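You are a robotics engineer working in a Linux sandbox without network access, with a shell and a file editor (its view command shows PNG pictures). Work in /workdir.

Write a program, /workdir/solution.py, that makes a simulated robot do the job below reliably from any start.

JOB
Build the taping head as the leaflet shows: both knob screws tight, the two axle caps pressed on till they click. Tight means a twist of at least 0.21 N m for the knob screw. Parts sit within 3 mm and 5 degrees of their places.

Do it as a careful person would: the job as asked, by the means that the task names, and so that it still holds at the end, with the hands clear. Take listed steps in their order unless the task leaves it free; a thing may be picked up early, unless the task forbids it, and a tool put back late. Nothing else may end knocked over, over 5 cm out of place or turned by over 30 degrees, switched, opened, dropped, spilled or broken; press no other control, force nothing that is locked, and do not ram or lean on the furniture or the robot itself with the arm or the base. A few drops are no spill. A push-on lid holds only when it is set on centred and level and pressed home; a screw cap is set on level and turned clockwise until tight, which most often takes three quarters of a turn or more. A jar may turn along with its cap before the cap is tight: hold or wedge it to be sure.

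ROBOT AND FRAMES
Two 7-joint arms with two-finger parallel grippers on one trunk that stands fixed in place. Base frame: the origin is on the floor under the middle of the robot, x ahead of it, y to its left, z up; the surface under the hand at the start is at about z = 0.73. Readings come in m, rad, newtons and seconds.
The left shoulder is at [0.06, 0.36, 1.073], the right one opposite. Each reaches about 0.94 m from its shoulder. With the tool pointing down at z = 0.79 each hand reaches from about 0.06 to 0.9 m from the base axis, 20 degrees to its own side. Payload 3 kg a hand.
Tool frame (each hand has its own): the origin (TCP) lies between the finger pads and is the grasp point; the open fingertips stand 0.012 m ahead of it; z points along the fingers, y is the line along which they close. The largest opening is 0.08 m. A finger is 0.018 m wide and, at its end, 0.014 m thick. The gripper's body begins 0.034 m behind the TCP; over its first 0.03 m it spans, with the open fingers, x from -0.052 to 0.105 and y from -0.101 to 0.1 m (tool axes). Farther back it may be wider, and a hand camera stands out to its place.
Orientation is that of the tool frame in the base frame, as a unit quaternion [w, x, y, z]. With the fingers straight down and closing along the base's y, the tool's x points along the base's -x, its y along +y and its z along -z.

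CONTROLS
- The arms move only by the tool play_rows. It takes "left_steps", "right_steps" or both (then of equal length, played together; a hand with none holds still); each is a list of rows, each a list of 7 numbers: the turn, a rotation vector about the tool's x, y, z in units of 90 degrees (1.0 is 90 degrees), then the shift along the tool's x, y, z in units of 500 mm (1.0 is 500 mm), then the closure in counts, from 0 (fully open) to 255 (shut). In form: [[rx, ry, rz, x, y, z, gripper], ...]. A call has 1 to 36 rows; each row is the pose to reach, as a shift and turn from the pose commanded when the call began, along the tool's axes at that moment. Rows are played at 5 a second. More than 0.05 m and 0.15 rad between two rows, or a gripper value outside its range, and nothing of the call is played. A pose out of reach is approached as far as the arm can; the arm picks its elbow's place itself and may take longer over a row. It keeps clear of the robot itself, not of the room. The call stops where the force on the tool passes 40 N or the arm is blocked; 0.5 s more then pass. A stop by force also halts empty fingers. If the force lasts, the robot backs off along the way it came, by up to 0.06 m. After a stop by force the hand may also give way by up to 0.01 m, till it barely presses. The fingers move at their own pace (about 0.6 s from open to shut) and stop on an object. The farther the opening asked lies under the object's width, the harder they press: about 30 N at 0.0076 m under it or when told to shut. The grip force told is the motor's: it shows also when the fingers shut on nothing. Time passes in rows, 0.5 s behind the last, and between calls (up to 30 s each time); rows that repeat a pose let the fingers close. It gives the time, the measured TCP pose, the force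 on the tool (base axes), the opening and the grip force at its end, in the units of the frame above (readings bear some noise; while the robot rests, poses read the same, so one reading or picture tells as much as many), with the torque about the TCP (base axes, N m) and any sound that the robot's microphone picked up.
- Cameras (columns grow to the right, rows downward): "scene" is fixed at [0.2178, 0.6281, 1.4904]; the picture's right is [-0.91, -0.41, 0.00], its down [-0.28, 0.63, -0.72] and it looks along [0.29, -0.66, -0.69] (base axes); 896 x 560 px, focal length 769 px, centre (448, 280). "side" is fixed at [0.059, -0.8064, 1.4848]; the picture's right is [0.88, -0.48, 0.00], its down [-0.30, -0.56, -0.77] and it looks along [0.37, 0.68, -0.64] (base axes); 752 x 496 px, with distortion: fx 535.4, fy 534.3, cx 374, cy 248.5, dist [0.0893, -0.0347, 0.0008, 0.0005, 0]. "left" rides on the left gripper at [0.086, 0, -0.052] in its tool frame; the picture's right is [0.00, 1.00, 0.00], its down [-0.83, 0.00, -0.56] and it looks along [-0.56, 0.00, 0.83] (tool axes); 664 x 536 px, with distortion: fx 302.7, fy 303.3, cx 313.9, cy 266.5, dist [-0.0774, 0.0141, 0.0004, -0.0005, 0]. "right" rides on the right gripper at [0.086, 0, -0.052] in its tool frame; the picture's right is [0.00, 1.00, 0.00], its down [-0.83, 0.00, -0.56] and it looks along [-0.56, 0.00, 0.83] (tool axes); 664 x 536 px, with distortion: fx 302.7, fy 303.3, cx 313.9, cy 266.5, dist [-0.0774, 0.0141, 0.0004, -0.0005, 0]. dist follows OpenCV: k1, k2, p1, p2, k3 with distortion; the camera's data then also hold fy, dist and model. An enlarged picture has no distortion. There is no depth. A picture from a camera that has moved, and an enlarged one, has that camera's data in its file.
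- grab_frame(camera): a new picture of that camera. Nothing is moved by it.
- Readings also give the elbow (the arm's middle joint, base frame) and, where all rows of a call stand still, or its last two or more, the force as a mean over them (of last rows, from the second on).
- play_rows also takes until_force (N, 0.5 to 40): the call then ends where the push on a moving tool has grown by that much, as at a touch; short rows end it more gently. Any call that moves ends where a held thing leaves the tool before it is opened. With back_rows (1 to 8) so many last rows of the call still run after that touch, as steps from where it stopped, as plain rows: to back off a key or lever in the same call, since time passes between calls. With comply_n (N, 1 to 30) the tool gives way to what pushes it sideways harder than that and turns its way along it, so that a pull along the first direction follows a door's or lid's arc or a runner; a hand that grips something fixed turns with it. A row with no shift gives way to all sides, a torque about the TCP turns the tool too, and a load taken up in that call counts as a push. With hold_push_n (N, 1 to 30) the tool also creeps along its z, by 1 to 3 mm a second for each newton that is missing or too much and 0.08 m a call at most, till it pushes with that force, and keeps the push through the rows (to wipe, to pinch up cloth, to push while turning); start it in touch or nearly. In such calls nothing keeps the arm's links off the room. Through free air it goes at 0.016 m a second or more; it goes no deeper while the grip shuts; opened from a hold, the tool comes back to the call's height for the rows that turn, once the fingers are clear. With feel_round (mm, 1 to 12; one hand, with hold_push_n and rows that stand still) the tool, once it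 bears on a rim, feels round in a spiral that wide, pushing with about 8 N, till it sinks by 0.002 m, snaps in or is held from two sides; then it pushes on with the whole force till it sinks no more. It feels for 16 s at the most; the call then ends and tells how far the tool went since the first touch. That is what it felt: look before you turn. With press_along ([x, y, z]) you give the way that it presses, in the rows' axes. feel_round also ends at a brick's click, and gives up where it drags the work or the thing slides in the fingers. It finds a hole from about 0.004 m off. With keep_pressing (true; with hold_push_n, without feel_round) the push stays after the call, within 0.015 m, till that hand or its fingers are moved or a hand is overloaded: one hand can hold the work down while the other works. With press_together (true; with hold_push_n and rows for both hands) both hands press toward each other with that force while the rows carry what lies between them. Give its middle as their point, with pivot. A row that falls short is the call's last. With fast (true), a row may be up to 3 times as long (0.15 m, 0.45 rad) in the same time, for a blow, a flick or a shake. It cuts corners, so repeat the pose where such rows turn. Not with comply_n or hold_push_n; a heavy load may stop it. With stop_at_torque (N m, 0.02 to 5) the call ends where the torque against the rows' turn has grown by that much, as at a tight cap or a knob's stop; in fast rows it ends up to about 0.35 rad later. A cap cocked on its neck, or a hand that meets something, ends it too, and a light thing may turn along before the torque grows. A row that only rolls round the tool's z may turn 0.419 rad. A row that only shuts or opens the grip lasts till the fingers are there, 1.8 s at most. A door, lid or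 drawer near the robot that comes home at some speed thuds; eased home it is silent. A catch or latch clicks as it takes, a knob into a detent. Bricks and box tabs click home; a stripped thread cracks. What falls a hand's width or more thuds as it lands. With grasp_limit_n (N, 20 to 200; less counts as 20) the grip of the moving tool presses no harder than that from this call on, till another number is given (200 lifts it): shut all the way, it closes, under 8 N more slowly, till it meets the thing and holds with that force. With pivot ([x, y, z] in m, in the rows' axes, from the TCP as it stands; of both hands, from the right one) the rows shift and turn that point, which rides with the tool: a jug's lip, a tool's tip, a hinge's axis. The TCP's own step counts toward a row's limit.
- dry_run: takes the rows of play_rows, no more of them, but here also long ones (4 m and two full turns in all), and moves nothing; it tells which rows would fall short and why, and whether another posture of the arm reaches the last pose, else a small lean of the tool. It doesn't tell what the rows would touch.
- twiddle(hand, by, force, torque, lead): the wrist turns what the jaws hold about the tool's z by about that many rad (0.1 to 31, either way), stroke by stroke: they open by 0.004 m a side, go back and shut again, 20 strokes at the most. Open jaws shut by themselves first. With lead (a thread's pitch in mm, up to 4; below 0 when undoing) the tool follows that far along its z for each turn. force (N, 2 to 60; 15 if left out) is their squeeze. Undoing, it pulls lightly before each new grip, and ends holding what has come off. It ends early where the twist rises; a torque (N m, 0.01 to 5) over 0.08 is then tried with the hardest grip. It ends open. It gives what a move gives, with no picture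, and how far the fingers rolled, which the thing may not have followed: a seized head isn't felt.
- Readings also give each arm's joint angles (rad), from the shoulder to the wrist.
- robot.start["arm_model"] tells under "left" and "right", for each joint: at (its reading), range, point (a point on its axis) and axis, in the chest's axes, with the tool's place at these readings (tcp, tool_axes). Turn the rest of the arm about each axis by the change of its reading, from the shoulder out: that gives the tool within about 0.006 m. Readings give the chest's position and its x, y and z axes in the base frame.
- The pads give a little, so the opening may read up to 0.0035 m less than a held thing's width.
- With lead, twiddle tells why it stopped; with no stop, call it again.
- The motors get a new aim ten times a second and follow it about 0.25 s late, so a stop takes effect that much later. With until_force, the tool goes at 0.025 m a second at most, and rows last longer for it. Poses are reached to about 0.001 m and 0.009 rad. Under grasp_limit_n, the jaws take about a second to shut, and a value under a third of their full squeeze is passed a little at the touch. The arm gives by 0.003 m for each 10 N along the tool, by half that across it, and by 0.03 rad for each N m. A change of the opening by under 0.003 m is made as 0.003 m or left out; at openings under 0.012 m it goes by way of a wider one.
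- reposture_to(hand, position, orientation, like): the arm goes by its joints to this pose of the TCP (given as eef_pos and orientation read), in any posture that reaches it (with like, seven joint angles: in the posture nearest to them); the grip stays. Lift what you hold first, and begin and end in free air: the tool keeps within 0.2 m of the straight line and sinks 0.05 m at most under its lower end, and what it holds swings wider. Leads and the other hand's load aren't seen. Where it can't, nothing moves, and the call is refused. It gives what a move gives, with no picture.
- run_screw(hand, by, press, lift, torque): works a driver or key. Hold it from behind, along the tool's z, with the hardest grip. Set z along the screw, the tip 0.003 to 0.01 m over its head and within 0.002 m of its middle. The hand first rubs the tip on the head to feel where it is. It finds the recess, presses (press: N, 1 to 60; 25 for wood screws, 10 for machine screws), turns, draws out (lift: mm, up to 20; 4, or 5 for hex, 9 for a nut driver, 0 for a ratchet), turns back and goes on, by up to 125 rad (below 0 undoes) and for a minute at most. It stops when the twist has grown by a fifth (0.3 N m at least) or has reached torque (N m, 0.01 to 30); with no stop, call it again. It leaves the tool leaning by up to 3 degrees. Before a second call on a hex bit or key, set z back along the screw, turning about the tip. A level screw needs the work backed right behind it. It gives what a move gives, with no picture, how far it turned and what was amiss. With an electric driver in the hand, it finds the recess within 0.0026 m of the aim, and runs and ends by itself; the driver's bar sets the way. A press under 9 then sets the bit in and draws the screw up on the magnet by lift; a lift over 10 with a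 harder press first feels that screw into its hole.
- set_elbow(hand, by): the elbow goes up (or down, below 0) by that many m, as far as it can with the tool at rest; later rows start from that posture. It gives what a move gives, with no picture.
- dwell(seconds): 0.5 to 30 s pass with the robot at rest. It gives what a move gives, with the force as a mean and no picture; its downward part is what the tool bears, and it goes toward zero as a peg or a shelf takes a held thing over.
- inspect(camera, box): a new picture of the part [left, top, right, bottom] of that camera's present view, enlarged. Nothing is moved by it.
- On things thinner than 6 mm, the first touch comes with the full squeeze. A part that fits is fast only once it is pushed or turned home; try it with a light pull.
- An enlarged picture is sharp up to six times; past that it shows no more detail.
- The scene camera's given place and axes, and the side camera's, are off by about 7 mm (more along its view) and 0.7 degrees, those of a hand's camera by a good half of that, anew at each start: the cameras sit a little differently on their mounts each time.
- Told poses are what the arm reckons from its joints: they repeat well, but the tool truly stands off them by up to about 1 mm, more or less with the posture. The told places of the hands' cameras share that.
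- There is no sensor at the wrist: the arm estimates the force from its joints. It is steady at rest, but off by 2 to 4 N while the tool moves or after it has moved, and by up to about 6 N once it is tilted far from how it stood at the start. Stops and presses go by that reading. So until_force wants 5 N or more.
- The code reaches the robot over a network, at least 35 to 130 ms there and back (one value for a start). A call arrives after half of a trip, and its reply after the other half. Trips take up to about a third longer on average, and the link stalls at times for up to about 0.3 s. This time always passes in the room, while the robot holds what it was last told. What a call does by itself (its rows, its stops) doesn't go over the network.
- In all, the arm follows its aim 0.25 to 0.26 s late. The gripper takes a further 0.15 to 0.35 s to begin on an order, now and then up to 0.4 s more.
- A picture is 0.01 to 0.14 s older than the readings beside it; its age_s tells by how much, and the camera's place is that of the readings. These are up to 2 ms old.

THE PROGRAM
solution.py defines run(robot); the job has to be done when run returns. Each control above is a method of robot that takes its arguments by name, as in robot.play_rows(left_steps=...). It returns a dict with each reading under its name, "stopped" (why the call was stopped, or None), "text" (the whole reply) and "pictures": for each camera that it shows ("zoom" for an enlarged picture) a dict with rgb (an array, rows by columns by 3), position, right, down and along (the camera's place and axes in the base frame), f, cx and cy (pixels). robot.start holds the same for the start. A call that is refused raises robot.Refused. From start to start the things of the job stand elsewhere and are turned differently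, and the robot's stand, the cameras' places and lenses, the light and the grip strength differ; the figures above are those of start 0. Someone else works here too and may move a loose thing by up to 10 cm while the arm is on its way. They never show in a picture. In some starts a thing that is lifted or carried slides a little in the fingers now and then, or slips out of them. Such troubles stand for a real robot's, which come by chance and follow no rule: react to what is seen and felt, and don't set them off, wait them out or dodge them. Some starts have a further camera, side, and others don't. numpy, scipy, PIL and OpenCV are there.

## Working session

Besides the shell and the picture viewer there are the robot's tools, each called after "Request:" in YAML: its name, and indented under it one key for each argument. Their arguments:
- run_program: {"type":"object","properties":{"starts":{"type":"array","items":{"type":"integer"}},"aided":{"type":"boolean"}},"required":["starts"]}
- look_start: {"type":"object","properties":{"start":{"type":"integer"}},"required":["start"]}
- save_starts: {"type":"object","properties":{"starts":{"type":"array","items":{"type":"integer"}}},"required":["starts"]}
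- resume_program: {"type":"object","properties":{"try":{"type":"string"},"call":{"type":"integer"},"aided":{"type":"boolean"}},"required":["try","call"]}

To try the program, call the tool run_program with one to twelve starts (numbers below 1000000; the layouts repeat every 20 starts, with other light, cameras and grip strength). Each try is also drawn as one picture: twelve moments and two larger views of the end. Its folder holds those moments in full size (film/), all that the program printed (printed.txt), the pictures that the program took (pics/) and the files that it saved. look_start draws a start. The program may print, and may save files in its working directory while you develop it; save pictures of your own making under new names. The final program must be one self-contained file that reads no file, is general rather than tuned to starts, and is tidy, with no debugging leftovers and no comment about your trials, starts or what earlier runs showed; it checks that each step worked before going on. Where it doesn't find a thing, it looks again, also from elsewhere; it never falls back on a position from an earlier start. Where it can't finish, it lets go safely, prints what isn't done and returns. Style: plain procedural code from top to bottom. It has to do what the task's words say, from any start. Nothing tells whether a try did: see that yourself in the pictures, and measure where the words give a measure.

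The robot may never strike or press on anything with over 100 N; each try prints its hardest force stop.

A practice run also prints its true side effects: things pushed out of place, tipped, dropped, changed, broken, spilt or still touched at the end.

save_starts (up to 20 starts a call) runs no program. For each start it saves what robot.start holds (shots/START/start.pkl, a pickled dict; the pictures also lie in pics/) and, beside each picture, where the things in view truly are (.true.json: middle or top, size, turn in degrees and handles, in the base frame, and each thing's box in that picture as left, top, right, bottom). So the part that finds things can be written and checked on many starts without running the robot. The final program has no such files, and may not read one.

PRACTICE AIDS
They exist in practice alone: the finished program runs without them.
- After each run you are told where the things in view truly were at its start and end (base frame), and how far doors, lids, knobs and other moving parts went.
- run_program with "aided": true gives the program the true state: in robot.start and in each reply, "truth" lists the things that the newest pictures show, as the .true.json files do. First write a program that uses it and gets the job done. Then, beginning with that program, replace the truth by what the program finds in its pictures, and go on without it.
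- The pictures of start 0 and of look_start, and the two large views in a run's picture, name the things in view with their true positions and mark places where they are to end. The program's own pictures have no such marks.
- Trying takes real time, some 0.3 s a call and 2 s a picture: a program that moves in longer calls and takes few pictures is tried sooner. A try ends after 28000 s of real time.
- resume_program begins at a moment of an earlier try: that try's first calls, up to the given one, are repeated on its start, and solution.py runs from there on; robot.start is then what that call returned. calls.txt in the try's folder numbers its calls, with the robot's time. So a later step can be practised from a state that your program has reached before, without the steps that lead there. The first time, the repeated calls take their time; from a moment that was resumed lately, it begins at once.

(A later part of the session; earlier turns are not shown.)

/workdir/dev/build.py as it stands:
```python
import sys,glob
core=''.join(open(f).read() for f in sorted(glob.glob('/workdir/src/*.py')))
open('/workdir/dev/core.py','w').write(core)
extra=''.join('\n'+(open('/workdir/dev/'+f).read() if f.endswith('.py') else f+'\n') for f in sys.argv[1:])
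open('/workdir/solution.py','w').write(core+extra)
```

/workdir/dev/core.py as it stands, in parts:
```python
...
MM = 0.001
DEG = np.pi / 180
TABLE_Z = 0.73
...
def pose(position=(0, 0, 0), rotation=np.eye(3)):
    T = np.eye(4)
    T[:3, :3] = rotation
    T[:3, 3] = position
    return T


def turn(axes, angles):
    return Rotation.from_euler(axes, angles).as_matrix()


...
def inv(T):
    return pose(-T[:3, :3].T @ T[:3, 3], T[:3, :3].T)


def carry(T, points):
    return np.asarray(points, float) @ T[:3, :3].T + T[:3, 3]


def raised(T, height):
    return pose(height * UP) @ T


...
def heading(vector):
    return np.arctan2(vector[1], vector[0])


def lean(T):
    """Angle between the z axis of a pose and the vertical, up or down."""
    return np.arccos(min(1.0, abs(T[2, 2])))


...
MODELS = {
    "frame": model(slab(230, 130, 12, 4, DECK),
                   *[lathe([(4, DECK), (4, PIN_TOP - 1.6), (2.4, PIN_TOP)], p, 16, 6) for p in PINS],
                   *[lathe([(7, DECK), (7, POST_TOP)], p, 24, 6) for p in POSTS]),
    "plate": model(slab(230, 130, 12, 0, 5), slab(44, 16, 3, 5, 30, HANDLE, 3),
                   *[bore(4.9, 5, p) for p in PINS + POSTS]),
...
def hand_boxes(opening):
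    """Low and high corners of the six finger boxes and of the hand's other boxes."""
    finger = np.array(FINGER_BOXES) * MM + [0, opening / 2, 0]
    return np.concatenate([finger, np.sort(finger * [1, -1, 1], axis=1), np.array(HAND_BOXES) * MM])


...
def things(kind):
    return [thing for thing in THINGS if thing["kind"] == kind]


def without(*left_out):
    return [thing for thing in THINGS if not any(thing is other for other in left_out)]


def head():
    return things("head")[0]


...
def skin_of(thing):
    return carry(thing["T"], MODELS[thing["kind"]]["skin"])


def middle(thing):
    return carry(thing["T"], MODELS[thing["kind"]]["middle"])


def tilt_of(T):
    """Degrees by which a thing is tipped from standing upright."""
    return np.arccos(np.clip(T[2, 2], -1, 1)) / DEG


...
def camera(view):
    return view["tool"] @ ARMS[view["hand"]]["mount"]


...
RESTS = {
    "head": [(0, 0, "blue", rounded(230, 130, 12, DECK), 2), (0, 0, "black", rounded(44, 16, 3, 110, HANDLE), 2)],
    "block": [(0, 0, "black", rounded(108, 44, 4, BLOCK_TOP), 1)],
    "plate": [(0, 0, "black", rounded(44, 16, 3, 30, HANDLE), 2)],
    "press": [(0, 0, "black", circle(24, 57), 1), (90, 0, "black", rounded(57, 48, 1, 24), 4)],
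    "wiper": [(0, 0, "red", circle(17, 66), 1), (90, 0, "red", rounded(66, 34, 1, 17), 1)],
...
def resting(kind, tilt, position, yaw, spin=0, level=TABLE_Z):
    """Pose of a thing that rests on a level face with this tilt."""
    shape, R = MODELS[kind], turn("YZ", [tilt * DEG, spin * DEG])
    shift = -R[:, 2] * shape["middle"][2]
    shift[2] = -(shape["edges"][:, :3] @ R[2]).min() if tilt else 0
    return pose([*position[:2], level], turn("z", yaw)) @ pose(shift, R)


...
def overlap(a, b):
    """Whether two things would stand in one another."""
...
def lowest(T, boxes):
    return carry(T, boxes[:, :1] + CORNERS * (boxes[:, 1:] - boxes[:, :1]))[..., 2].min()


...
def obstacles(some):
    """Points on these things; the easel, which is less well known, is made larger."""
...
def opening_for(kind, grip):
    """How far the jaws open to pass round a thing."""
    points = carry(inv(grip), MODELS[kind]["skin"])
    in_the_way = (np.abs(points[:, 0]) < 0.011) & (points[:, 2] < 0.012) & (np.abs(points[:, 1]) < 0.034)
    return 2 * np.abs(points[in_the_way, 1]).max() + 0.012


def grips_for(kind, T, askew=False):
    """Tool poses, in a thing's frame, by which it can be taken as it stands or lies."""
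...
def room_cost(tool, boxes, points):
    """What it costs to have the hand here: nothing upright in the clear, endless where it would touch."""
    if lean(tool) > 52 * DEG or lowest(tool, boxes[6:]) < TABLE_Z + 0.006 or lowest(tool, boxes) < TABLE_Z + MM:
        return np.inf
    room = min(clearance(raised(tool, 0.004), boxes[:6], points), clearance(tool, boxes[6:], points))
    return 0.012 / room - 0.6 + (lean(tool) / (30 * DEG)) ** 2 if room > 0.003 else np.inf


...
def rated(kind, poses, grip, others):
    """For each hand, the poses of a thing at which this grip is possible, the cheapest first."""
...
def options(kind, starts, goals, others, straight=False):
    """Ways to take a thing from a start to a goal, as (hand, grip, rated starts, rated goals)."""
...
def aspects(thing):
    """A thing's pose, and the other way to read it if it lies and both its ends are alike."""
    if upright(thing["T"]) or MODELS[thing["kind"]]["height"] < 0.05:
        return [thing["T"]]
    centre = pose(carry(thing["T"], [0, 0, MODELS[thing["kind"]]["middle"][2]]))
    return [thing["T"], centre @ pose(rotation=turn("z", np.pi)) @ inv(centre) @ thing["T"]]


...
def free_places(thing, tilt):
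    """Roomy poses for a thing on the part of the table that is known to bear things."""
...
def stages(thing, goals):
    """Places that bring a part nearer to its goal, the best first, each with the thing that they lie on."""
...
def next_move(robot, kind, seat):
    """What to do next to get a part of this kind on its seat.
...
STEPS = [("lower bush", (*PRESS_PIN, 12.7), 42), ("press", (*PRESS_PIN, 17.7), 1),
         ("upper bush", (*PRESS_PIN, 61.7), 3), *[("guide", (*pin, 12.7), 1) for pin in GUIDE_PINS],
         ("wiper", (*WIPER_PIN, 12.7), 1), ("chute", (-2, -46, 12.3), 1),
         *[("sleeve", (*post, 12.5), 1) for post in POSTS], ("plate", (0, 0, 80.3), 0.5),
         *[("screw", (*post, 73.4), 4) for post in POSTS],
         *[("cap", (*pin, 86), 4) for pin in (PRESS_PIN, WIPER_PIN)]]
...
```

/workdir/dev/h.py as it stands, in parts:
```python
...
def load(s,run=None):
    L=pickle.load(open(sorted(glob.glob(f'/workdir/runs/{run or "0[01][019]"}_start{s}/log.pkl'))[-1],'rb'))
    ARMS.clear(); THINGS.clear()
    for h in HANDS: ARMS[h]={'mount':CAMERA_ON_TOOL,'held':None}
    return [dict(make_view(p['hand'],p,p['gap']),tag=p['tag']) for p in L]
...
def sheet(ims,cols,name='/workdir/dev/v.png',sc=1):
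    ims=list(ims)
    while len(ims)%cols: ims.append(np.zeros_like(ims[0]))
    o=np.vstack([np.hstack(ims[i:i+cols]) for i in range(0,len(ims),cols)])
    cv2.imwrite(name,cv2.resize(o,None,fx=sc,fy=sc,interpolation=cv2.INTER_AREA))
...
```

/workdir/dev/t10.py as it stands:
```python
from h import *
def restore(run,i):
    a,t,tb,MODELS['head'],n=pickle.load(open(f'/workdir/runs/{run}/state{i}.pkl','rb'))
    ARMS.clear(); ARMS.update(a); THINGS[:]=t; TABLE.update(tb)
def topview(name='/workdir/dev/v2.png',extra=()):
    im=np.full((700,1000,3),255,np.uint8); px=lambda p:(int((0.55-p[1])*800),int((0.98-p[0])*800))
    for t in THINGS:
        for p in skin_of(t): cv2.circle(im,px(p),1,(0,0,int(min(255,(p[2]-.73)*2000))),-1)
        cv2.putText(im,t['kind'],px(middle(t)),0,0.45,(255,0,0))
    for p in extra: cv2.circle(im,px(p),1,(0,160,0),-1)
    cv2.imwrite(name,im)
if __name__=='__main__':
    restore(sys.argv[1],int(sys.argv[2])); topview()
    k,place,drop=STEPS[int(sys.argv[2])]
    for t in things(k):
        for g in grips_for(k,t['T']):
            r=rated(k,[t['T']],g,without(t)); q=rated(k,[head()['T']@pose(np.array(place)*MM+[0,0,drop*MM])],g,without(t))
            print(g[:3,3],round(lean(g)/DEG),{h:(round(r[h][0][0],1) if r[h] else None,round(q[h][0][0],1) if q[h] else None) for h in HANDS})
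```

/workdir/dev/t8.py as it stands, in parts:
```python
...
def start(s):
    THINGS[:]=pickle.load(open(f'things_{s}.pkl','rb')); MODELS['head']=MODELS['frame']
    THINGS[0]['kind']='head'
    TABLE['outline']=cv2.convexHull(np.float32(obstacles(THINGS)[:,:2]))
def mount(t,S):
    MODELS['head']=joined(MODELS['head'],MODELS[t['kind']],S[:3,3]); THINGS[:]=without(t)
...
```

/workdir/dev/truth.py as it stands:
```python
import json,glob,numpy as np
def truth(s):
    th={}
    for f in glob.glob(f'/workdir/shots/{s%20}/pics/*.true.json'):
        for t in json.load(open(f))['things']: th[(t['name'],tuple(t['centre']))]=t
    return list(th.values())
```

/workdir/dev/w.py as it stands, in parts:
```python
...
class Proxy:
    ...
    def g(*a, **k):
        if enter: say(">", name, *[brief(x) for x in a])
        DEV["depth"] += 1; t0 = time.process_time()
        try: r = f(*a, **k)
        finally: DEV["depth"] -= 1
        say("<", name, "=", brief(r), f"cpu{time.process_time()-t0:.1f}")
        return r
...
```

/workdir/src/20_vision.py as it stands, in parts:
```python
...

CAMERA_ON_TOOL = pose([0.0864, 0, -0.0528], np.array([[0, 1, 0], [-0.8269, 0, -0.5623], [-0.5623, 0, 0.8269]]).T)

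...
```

View /workdir/dev/v.png

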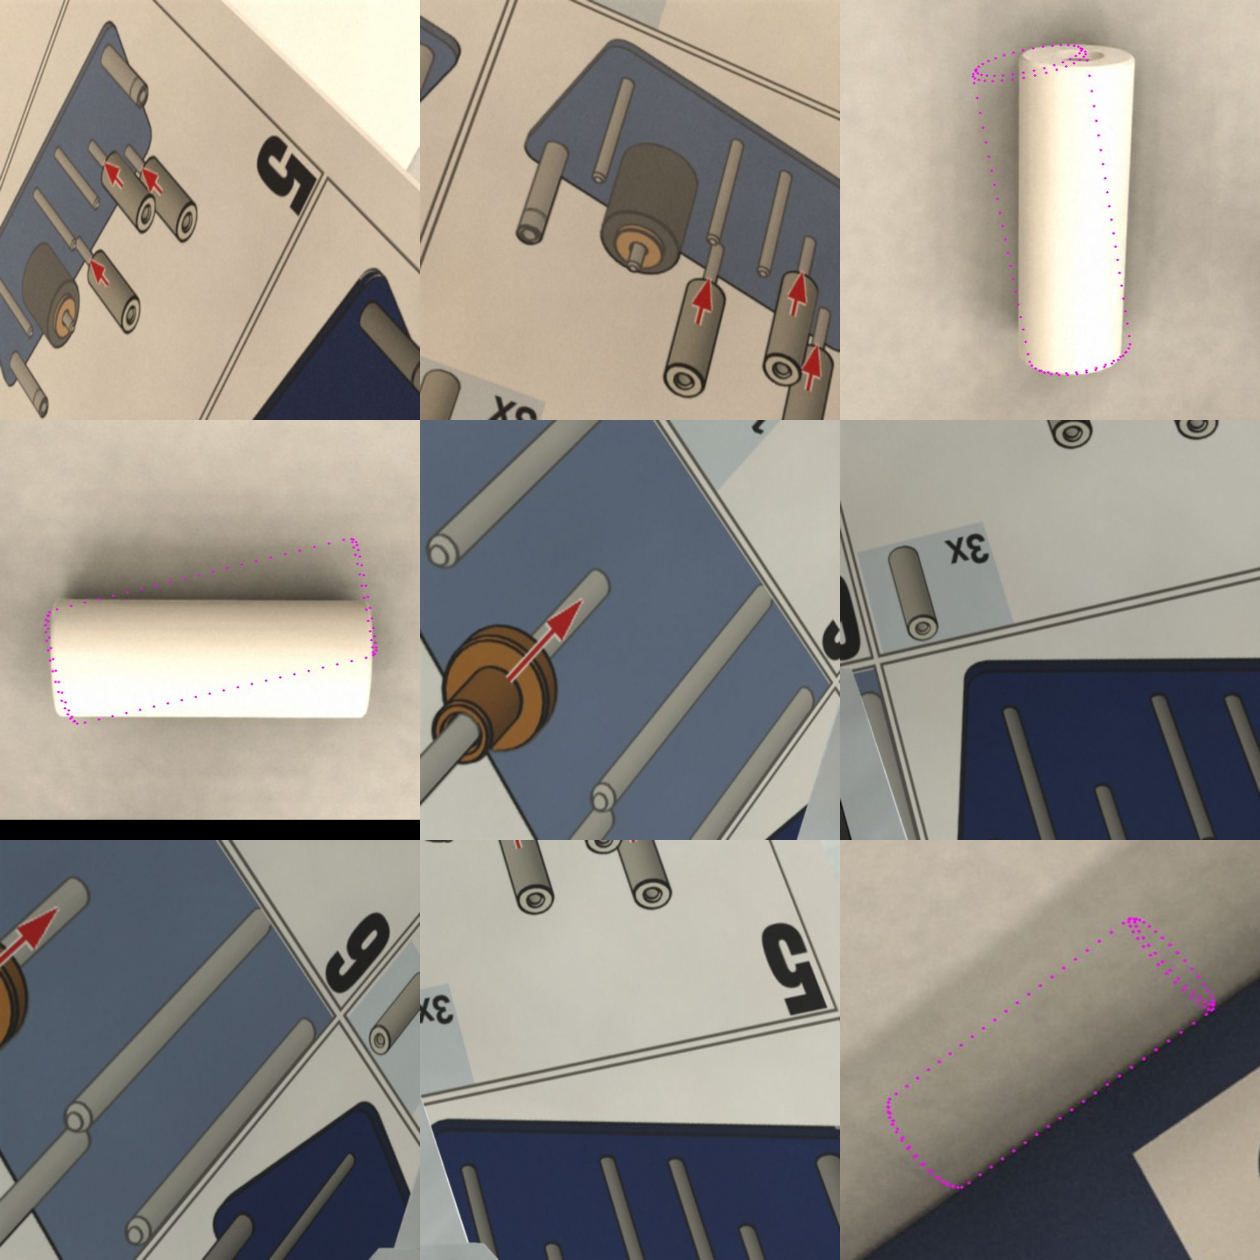

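```bash
cd /workdir; python - <<'E'
import re
p='src/20_vision.py'; s=open(p).read()
old=s[s.index('CAMERA_ON_TOOL ='):s.index('\n',s.index('CAMERA_ON_TOOL ='))]
s=s.replace(old,'CAMERA_ON_TOOL = pose([0.0864, 0, -0.0528], turn("YZ", [-34.216 * DEG, np.pi / 2]))')
open(p,'w').write(s)
E
python dev/build.py; cd dev; python -c "
from h import *
print(CAMERA_ON_TOOL.round(5).T.tolist())"
cat > t13.py <<'E'
from t8 import *
rng=np.random.default_rng(0)
def drop(t,rest,seed):
    rng=np.random.default_rng(seed); c=middle(t)
    for _ in range(200):
        new={'kind':t['kind'],'T':resting(t['kind'],rest[0],c[:2]+rng.normal(0,0.028,2),rng.uniform(0,7),rest[1])}
        sk=skin_of(new)
        if cKDTree(obstacles(without(t))).query(sk)[0].min()>0.004 and not any(overlap(new,o) for o in without(t)):
            e=things('easel')[0]
            if carry(inv(e['T']),sk)[:,2].min()>0 or abs(carry(inv(e['T']),sk)[:,1]).min()>0.21: t['T']=new['T']; return
def settle(kind,T):
    tilt=tilt_of(T); rests=[r[0] for r in RESTS[kind]]
    if any(abs(tilt-r)<1 for r in rests) or kind=='screw' and tilt<1: return T
    to=max(r for r in rests if r<tilt)
    return resting(kind,to,carry(T,MODELS[kind]['middle']),heading(T[:3,2]))
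def solve(k,S,drop_):
    out=[]
    for i in range(10):
        try: t,h,tool,goals,host=next_move(None,k,raised(S,drop_*MM))
        except Trouble: return False,out
        grip=inv(t['T'])@tool; c,g=rated(t['kind'],goals,grip,without(t))[h][0]
        out.append(f"{t['kind'] if t['kind']!=k else ''}{tilt_of(t['T']):.0f}>{tilt_of(g):.0f}{'H' if host is head() else ''}(t{lean(tool)/DEG:.0f}/{lean(g@grip)/DEG:.0f})")
        if host is head(): return True,out
        t['T']=settle(t['kind'],g) if host is None else g
    return False,out
def case(s,i,ri,seed):
    start(s)
    for k,place,d in STEPS[:i]: mount(things(k)[0],pose(np.array(place)*MM))
    k,place,d=STEPS[i]
    for o in things(k)[1:]: o['kind']=k+' '; MODELS[k+' ']=MODELS[k]
    drop(things(k)[0],RESTS[k][ri],seed)
    return k,pose(np.array(place)*MM),d
CASES=[(0,1),(1,1),(2,1),(3,1),(6,1),(7,2),(7,1),(8,1),(13,1),(13,2),(0,2),(2,2)]
if __name__=='__main__':
    for ci in sys.argv[1].split(','):
        i,ri=CASES[int(ci)]; bad=[]; ns=[]; t0=time.time()
        for s in range(21,41):
            k,S,d=case(s,i,ri,s*100+i)
            ok,out=solve(k,S,d); ns.append(len(out) if ok else 'X')
            if not ok or len(out)>4: bad.append((s,ok,' '.join(out)))
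        print(ci,k,RESTS[k][ri][:2],''.join(map(str,ns)),f'{time.time()-t0:.0f}s',*bad,sep='\n   ' if 0 else ' ',flush=True)
E
(OMP_NUM_THREADS=1 timeout 560 python t13.py 1,3,5,8 > a.txt 2>&1 &) ; OMP_NUM_THREADS=1 timeout 560 python t13.py 2,4,7,0 > b.txt 2>&1; cat a.txt b.txt | cut -c1-900
```

```text
[[0.0, 1.0, 0.0, 0.0], [-0.82692, 0.0, -0.56231, 0.0], [-0.56231, 0.0, 0.82692, 0.0], [0.0864, 0.0, -0.0528, 1.0]]
1 press (90, 0) XXX211X11X2X1215111X 72s (21, False, 'chute0>0(t0/0) upper bush0>0(t0/0) wiper0>0(t0/0)') (22, False, 'guide0>0(t0/0)') (23, False, 'guide0>0(t0/0) guide0>0(t0/0) upper bush0>0(t10/10)') (27, False, '') (30, False, 'sleeve0>0(t0/0) chute0>0(t0/0)') (32, False, 'chute0>0(t0/0)') (36, True, 'sleeve0>0(t0/0) wiper0>0(t0/0) upper bush0>0(t0/0) guide0>0(t0/0) 90>0H(t45/45)') (40, False, '')
3 guide (90, 0) 21122211122213121121 36s
5 chute (90, 90) 22332232222223322322 61s
8 cap (90, 0) X111XXXX2222XXX1XXXX 51s (21, False, '') (25, False, '') (26, False, '') (27, False, '') (28, False, '') (33, False, '') (34, False, '') (35, False, '') (37, False, '') (38, False, '') (39, False, '') (40, False, '')
2 upper bush (61.5, 0) 32433232333323333333 99s
4 wiper (90, 0) 11112121222121222212 39s
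7 sleeve (90, 0) 12211112112111112211 26s
0 lower bush (118.5, 0) 23234X2XX2X23X2X24XX 217s (26, False, 'wiper0>0(t0/0) chute0>0(t0/0)') (28, False, 'sleeve0>0(t0/0) sleeve0>0(t0/0) press0>0(t0/0)') (29, False, 'sleeve0>0(t0/0) guide0>0(t0/0) wiper0>0(t0/0)') (31, False, 'chute0>0(t0/0) screw65>65(t0/0)') (34, False, 'guide0>0(t0/0) screw65>65(t0/0)') (36, False, 'guide0>0(t0/0) screw65>65(t0/0) guide0>0(t0/0)') (39, False, 'cap0>0(t0/0)') (40, False, '')
```

```bash
cd /workdir/dev; cat > t14.py <<'E'
from t13 import *
from t10 import topview
def dbg(s,ci):
    i,ri=CASES[ci]; k,S,d=case(s,i,ri,s*100+i); t=things(k)[0]; goals=[head()['T']@raised(S,d*MM)]
    print('---',s,k,middle(t),np.round(heading(t['T'][:3,2])/DEG))
    topview()
    for places,host in stages(t,goals):
        print('stage',len(places),[tilt_of(T).round() for T in places[:1]],'ways',len(options(k,aspects(t),places,without(t))) if places else None)
    gs=grips_for(k,t['T'],True)
    print('takes',sum(any(rated(k,aspects(t),g,without(t)).values()) for g in gs),'of',len(gs),'free0',len(free_places(t,0)),'free',len(free_places(t,tilt_of(t['T']))))
    for g in grips_for(k,t['T']):
        tool=t['T']@g; b=hand_boxes(opening_for(k,g))
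        print(' lean',round(lean(tool)/DEG),'->',round(lean(g)/DEG),g[:3,3],'open',round(opening_for(k,g),3),'take',room_cost(tool,b,obstacles(without(t))).__round__(1),'bare take',round(room_cost(tool,b,np.zeros((0,3))),1),'bare put',round(room_cost(raised(g,TABLE_Z),b,np.zeros((0,3))),1),'low',round((lowest(raised(g,TABLE_Z),b[:6])-TABLE_Z)*1000,1))
for a in sys.argv[1:]: dbg(*map(int,a.split(',')))
E
python t14.py 27,1 21,8 40,0 2>&1 | cut -c1-170
```

```text
--- 27 press [0.562 0.087 0.754] 26.0
stage 8 [np.float64(0.0)] ways 0
stage 0 [] ways None
takes 62 of 106 free0 8 free 96
 lean 45 -> 45 [-0.004  0.     0.04 ] open 0.06 take inf bare take inf bare put inf low 7.9
 lean 35 -> 55 [-0.005 -0.     0.041] open 0.06 take inf bare take inf bare put inf low 12.0
 lean 25 -> 65 [-0.005 -0.     0.041] open 0.06 take 1.6 bare take 0.7 bare put inf low 17.1
 lean 15 -> 75 [-0.006  0.     0.042] open 0.06 take 1.1 bare take 0.2 bare put inf low 23.0
 lean 0 -> 90 [-0.006  0.     0.044] open 0.06 take 0.3 bare take 0.0 bare put inf low 33.0
 lean 15 -> 75 [-0.006 -0.     0.046] open 0.06 take 1.0 bare take 0.2 bare put inf low 33.8
 lean 25 -> 65 [-0.005  0.     0.047] open 0.06 take inf bare take 0.7 bare put inf low 33.3
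 lean 35 -> 55 [-0.005  0.     0.047] open 0.06 take inf bare take 1.4 bare put inf low 33.2
 lean 45 -> 45 [-0.004 -0.     0.048] open 0.06 take inf bare take 2.2 bare put inf low 33.4
 lean 45 -> 45 [-0.004 -0.     0.048] open 0.06 take inf bare take inf bare put 2.2 low 33.4
 lean 35 -> 55 [-0.005  0.     0.047] open 0.06 take inf bare take inf bare put inf low 33.2
 lean 25 -> 65 [-0.005  0.     0.047] open 0.06 take inf bare take 0.7 bare put inf low 33.3
 lean 15 -> 75 [-0.006 -0.     0.046] open 0.06 take inf bare take 0.2 bare put inf low 33.8
 lean 0 -> 90 [-0.006  0.     0.044] open 0.06 take inf bare take 0.0 bare put inf low 33.0
 lean 15 -> 75 [-0.006  0.     0.042] open 0.06 take 1.1 bare take 0.2 bare put inf low 23.0
 lean 25 -> 65 [-0.005 -0.     0.041] open 0.06 take 1.6 bare take 0.7 bare put inf low 17.1
 lean 35 -> 55 [-0.005 -0.     0.041] open 0.06 take 2.8 bare take 1.4 bare put inf low 12.0
 lean 45 -> 45 [-0.004  0.     0.04 ] open 0.06 take inf bare take 2.2 bare put inf low 7.9
--- 21 cap [0.587 0.015 0.739] 171.0
stage 8 [np.float64(0.0)] ways 0
stage 0 [] ways None
stage 96 [np.float64(25.0)] ways 0
takes 6 of 106 free0 8 free 96
 lean 45 -> 45 [-0.008 -0.     0.004] open 0.03 take inf bare take inf bare put inf low -28.1
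 lean 35 -> 55 [-0.008 -0.     0.005] open 0.03 take inf bare take inf bare put inf low -24.0
 lean 25 -> 65 [-0.008  0.     0.005] open 0.03 take inf bare take 0.7 bare put inf low -18.9
 lean 15 -> 75 [-0.007 -0.     0.006] open 0.03 take inf bare take 0.3 bare put inf low -13.0
 lean 0 -> 90 [-0.006 -0.     0.008] open 0.03 take inf bare take 0.0 bare put inf low -3.0
 lean 15 -> 75 [-0.007  0.     0.01 ] open 0.03 take 2.1 bare take 0.3 bare put inf low -2.2
 lean 25 -> 65 [-0.008 -0.     0.011] open 0.03 take inf bare take 0.7 bare put inf low -2.7
 lean 35 -> 55 [-0.008  0.     0.011] open 0.03 take inf bare take 1.4 bare put inf low -2.8
 lean 45 -> 45 [-0.008  0.     0.012] open 0.03 take inf bare take 2.3 bare put inf low -2.6
 lean 45 -> 45 [-0.008  0.     0.012] open 0.03 take inf bare take inf bare put inf low -2.6
 lean 35 -> 55 [-0.008  0.     0.011] open 0.03 take inf bare take inf bare put inf low -2.8
 lean 25 -> 65 [-0.008 -0.     0.011] open 0.03 take inf bare take 0.7 bare put inf low -2.7
 lean 15 -> 75 [-0.007  0.     0.01 ] open 0.03 take inf bare take 0.3 bare put inf low -2.2
 lean 0 -> 90 [-0.006 -0.     0.008] open 0.03 take inf bare take 0.0 bare put inf low -3.0
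 lean 15 -> 75 [-0.007 -0.     0.006] open 0.03 take inf bare take 0.3 bare put inf low -13.0
 lean 25 -> 65 [-0.008  0.     0.005] open 0.03 take 1.5 bare take 0.7 bare put inf low -18.9
 lean 35 -> 55 [-0.008 -0.     0.005] open 0.03 take inf bare take 1.4 bare put inf low -24.0
 lean 45 -> 45 [-0.008 -0.     0.004] open 0.03 take inf bare take 2.3 bare put inf low -28.1
--- 40 lower bush [ 0.307 -0.17   0.741] 90.0
stage 8 [np.float64(0.0)] ways 0
stage 0 [] ways None
stage 96 [np.float64(30.0)] ways 0
stage 96 [np.float64(55.0)] ways 0
takes 92 of 106 free0 8 free 96
 lean 45 -> 16 [-0.002  0.    -0.003] open 0.042 take inf bare take inf bare put inf low -38.5
 lean 35 -> 27 [-0.003  0.    -0.002] open 0.042 take inf bare take inf bare put inf low -37.7
 lean 25 -> 36 [-0.004  0.    -0.002] open 0.042 take 0.7 bare take 0.7 bare put inf low -35.7
 lean 15 -> 46 [-0.004  0.    -0.001] open 0.042 take 0.3 bare take 0.3 bare put inf low -32.5
 lean 0 -> 61 [-0.005  0.     0.   ] open 0.042 take 0.0 bare take 0.0 bare put inf low -25.8
 lean 15 -> 76 [-0.006  0.     0.002] open 0.042 take 0.3 bare take 0.3 bare put inf low -17.0
 lean 25 -> 86 [-0.006  0.     0.003] open 0.042 take 1.4 bare take 0.7 bare put inf low -10.4
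 lean 35 -> 84 [-0.006  0.     0.004] open 0.042 take inf bare take 1.4 bare put inf low -6.6
 lean 45 -> 74 [-0.006  0.     0.005] open 0.042 take inf bare take 2.3 bare put inf low -7.3
 lean 45 -> 74 [-0.006  0.     0.005] open 0.042 take inf bare take inf bare put inf low -7.3
 lean 35 -> 84 [-0.006  0.     0.004] open 0.042 take inf bare take inf bare put inf low -6.6
 lean 25 -> 86 [-0.006  0.     0.003] open 0.042 take inf bare take 0.7 bare put inf low -10.4
 lean 15 -> 77 [-0.006  0.     0.002] open 0.042 take 0.9 bare take 0.3 bare put inf low -17.0
 lean 0 -> 62 [-0.005  0.     0.   ] open 0.042 take 0.0 bare take 0.0 bare put inf low -25.8
 lean 15 -> 46 [-0.004  0.    -0.001] open 0.042 take 0.3 bare take 0.3 bare put inf low -32.5
 lean 25 -> 37 [-0.004  0.    -0.002] open 0.042 take 0.7 bare take 0.7 bare put inf low -35.7
 lean 35 -> 27 [-0.003  0.    -0.002] open 0.042 take 1.4 bare take 1.4 bare put inf low -37.7
 lean 45 -> 16 [-0.002  0.    -0.003] open 0.042 take 2.3 bare take 2.3 bare put inf low -38.5
```

```bash
cd /workdir; r=runs/016_start43; sed -n '/===== step 1 /,$p' $r/log.txt | grep -E "=====|next_move|dry|FORCED|find |truly|FAILED|put =|stopped" | sed 's/the force on the tool changed by as much as was asked.*got/force/' | cut -c1-200 | head -50; cd dev; python t10.py 016_start43 2 >/dev/null
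```

```text
[132 189s] ===== step 1 press
[134 189s] < next_move = (press@[0.553 0.271 0.759], left, [0.5535 0.2706 0.7802]y-51t10.0, ([ 0.6601 -0.0951  0.7495]y-90t0.2), head@[ 0.65  -0.051  0.78 ]) cpu0.3
[148 217s] FORCED DROP press
[160 236s]  find press ['[0.556 0.266 0.754] 0.96/1.59 t90', '[ 0.666 -0.171  0.77 ] 0.39/0.89 t0']
[160 236s]     truly [([0.556, 0.267, 0.754], 90)]
[165 242s] < next_move = (guide@[0.639 0.257 0.764], left, [0.6394 0.2565 0.7879]y-54t0.0, ([0.7  0.36 0.73]y0t0.0, [0.88 0.2  0.73]y0t0.0, [0.78 0.   0.73]y0t0.0, [0.82 0.16 0.73]y0t0.0, [0.78 0.1  0
[184 268s] < put = [0.7  0.36 0.73]y-50t0.0 cpu0.2
[189 272s] < next_move = (guide@[0.581 0.184 0.764], left, [0.5806 0.1842 0.7875]y-65t0.0, ([0.88 0.2  0.73]y0t0.0, [0.78 0.   0.73]y0t0.0, [0.82 0.16 0.73]y0t0.0, [0.78 0.1  0.73]y0t0.0, [ 0.54 -0.12
[208 298s] < put = [ 0.54 -0.12  0.73]y-10t0.0 cpu0.3
[213 302s] < next_move = (upper bush@[0.63  0.206 0.739], left, [0.6296 0.2072 0.7544]y-70t10.0, ([0.88 0.2  0.73]y0t0.0, [0.78 0.   0.73]y0t0.0, [0.82 0.16 0.73]y0t0.0, [0.78 0.1  0.73]y0t0.0, [ 0.74
[232 329s] < put = [0.82 0.16 0.73]y-40t0.0 cpu0.1
[239 339s] < next_move = (press@[0.556 0.266 0.754], right, [0.568  0.2505 0.7587]y-53t45.0, ([ 0.6601 -0.0951  0.7495]y-90t0.2), head@[ 0.65  -0.051  0.78 ]) cpu0.1
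[261 379s]  play_rows {'until_force': 8} | stopped in row 26 (right hand): force | F [-1.2, -1.0, 0.1] M [0.0, -0.02, 0.08] gap 0.0467 z 0.8075
[262 380s] < put = [ 0.6592 -0.0934  0.7489]y-230t0.0 cpu0.3
[265 384s] ===== step 2 upper bush
[269 391s] < next_move = (upper bush@[0.821 0.159 0.739], left, [0.8198 0.16   0.7544]y-40t10.0, ([ 0.6594 -0.0935  0.7948]y-90t0.0), head@[ 0.649 -0.049  0.78 ]) cpu0.3
[282 411s] FORCED DROP upper bush
[294 428s]  find upper bush ['[0.765 0.203 0.74 ] 0.75/1.65 t180', '[0.766 0.203 0.739] 0.48/1.17 t0', '[0.762 0.201 0.74 ] 0.48/1.16 t61']
[294 428s]     truly [([0.66, -0.094, 0.752], 0), ([0.765, 0.203, 0.739], 0)]
[299 434s] < next_move = (sleeve@[0.728 0.174 0.766], left, [0.7276 0.1736 0.7908]y-57t0.0, ([0.56 0.24 0.73]y0t0.0, [0.78 0.   0.73]y0t0.0, [ 0.74 -0.22  0.73]y0t0.0, [0.54 0.   0.73]y0t0.0), None) c
[318 486s] < put = [0.56 0.24 0.73]y-60t0.0 cpu0.1
[323 489s] < next_move = (sleeve@[0.782 0.263 0.765], left, [0.7818 0.2628 0.7901]y-54t0.0, ([0.62 0.32 0.73]y0t0.0, [0.78 0.   0.73]y0t0.0, [0.6  0.18 0.73]y0t0.0, [ 0.74 -0.22  0.73]y0t0.0), None) c
[342 542s] < put = [0.62 0.32 0.73]y-50t0.0 cpu0.1
[347 545s] < next_move = (chute@[0.679 0.104 0.764], left, [0.6795 0.1045 0.7967]y11t0.0, ([0.78 0.   0.73]y0t0.0, [0.78 0.   0.73]y30t0.0, [0.78 0.   0.73]y60t0.0, [0.78 0.   0.73]y90t0.0, [0.78 0.  
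[366 598s] < put = [0.6  0.18 0.73]y-60t0.0 cpu0.3
```

View /workdir/dev/v2.png

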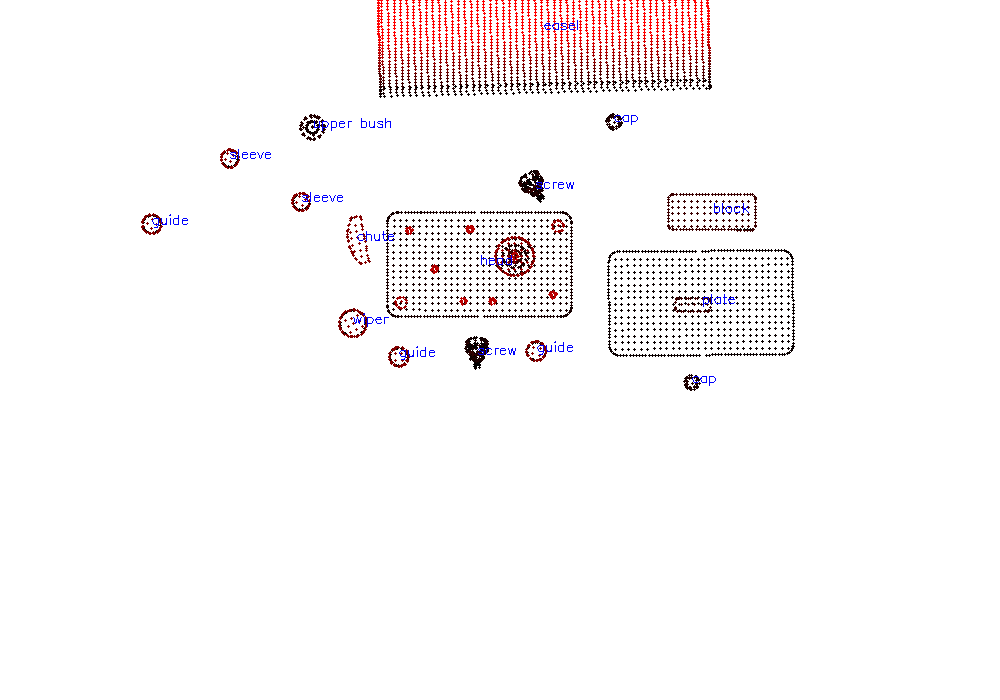

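```bash
cd /workdir/dev; cat > t15.py <<'E'
from h import *
out=[]
A=np.array([[0.0,-1.0],[1.3,1.0]]); c=0.006
size=(int(2.0/c),int(1.3/c))
for s in range(21,41):
    V=load(s); V=[v for v in V if v['image'].shape[1]==664 and abs(v['K'][0,0]-303)<40][:8]
    plane=np.array([[0,-c,1.3],[-c,0,1.0],[0,0,.73],[0,0,1]])
    tot=np.zeros((size[1],size[0],3),np.float32); w=np.zeros((size[1],size[0],1),np.float32)
    for v in V:
        H=v['K']@inv(camera(v))[:3]@plane
        m=np.zeros(v['image'].shape[:2],np.float32); m[5:330,5:-5]=1
        yy,xx=np.mgrid[:size[1],:size[0]]; front=(H[2,0]*xx+H[2,1]*yy+H[2,2]); ww=cv2.warpPerspective(m,H,size,flags=cv2.WARP_INVERSE_MAP)*(front>0)/np.maximum(front,.05)**6
        tot+=ww[...,None]*cv2.warpPerspective(v['image'],H,size,flags=cv2.WARP_INVERSE_MAP); w+=ww[...,None]
    im=np.clip(tot/np.maximum(w,1e-6),0,255).astype(np.uint8)[:,:,::-1].copy()
    for x in (0.2,0.3): cv2.line(im,(0,int((1.3-x)/c)),(25,int((1.3-x)/c)),(0,0,255))
    for y in (-.6,.6): cv2.line(im,(int((1-y)/c),0),(int((1-y)/c),15),(0,0,255))
    cv2.putText(im,str(s),(3,14),0,0.5,(0,255,255)); out.append(im)
sheet(out,4)
E
python t15.py
```

```text
(no output)
```

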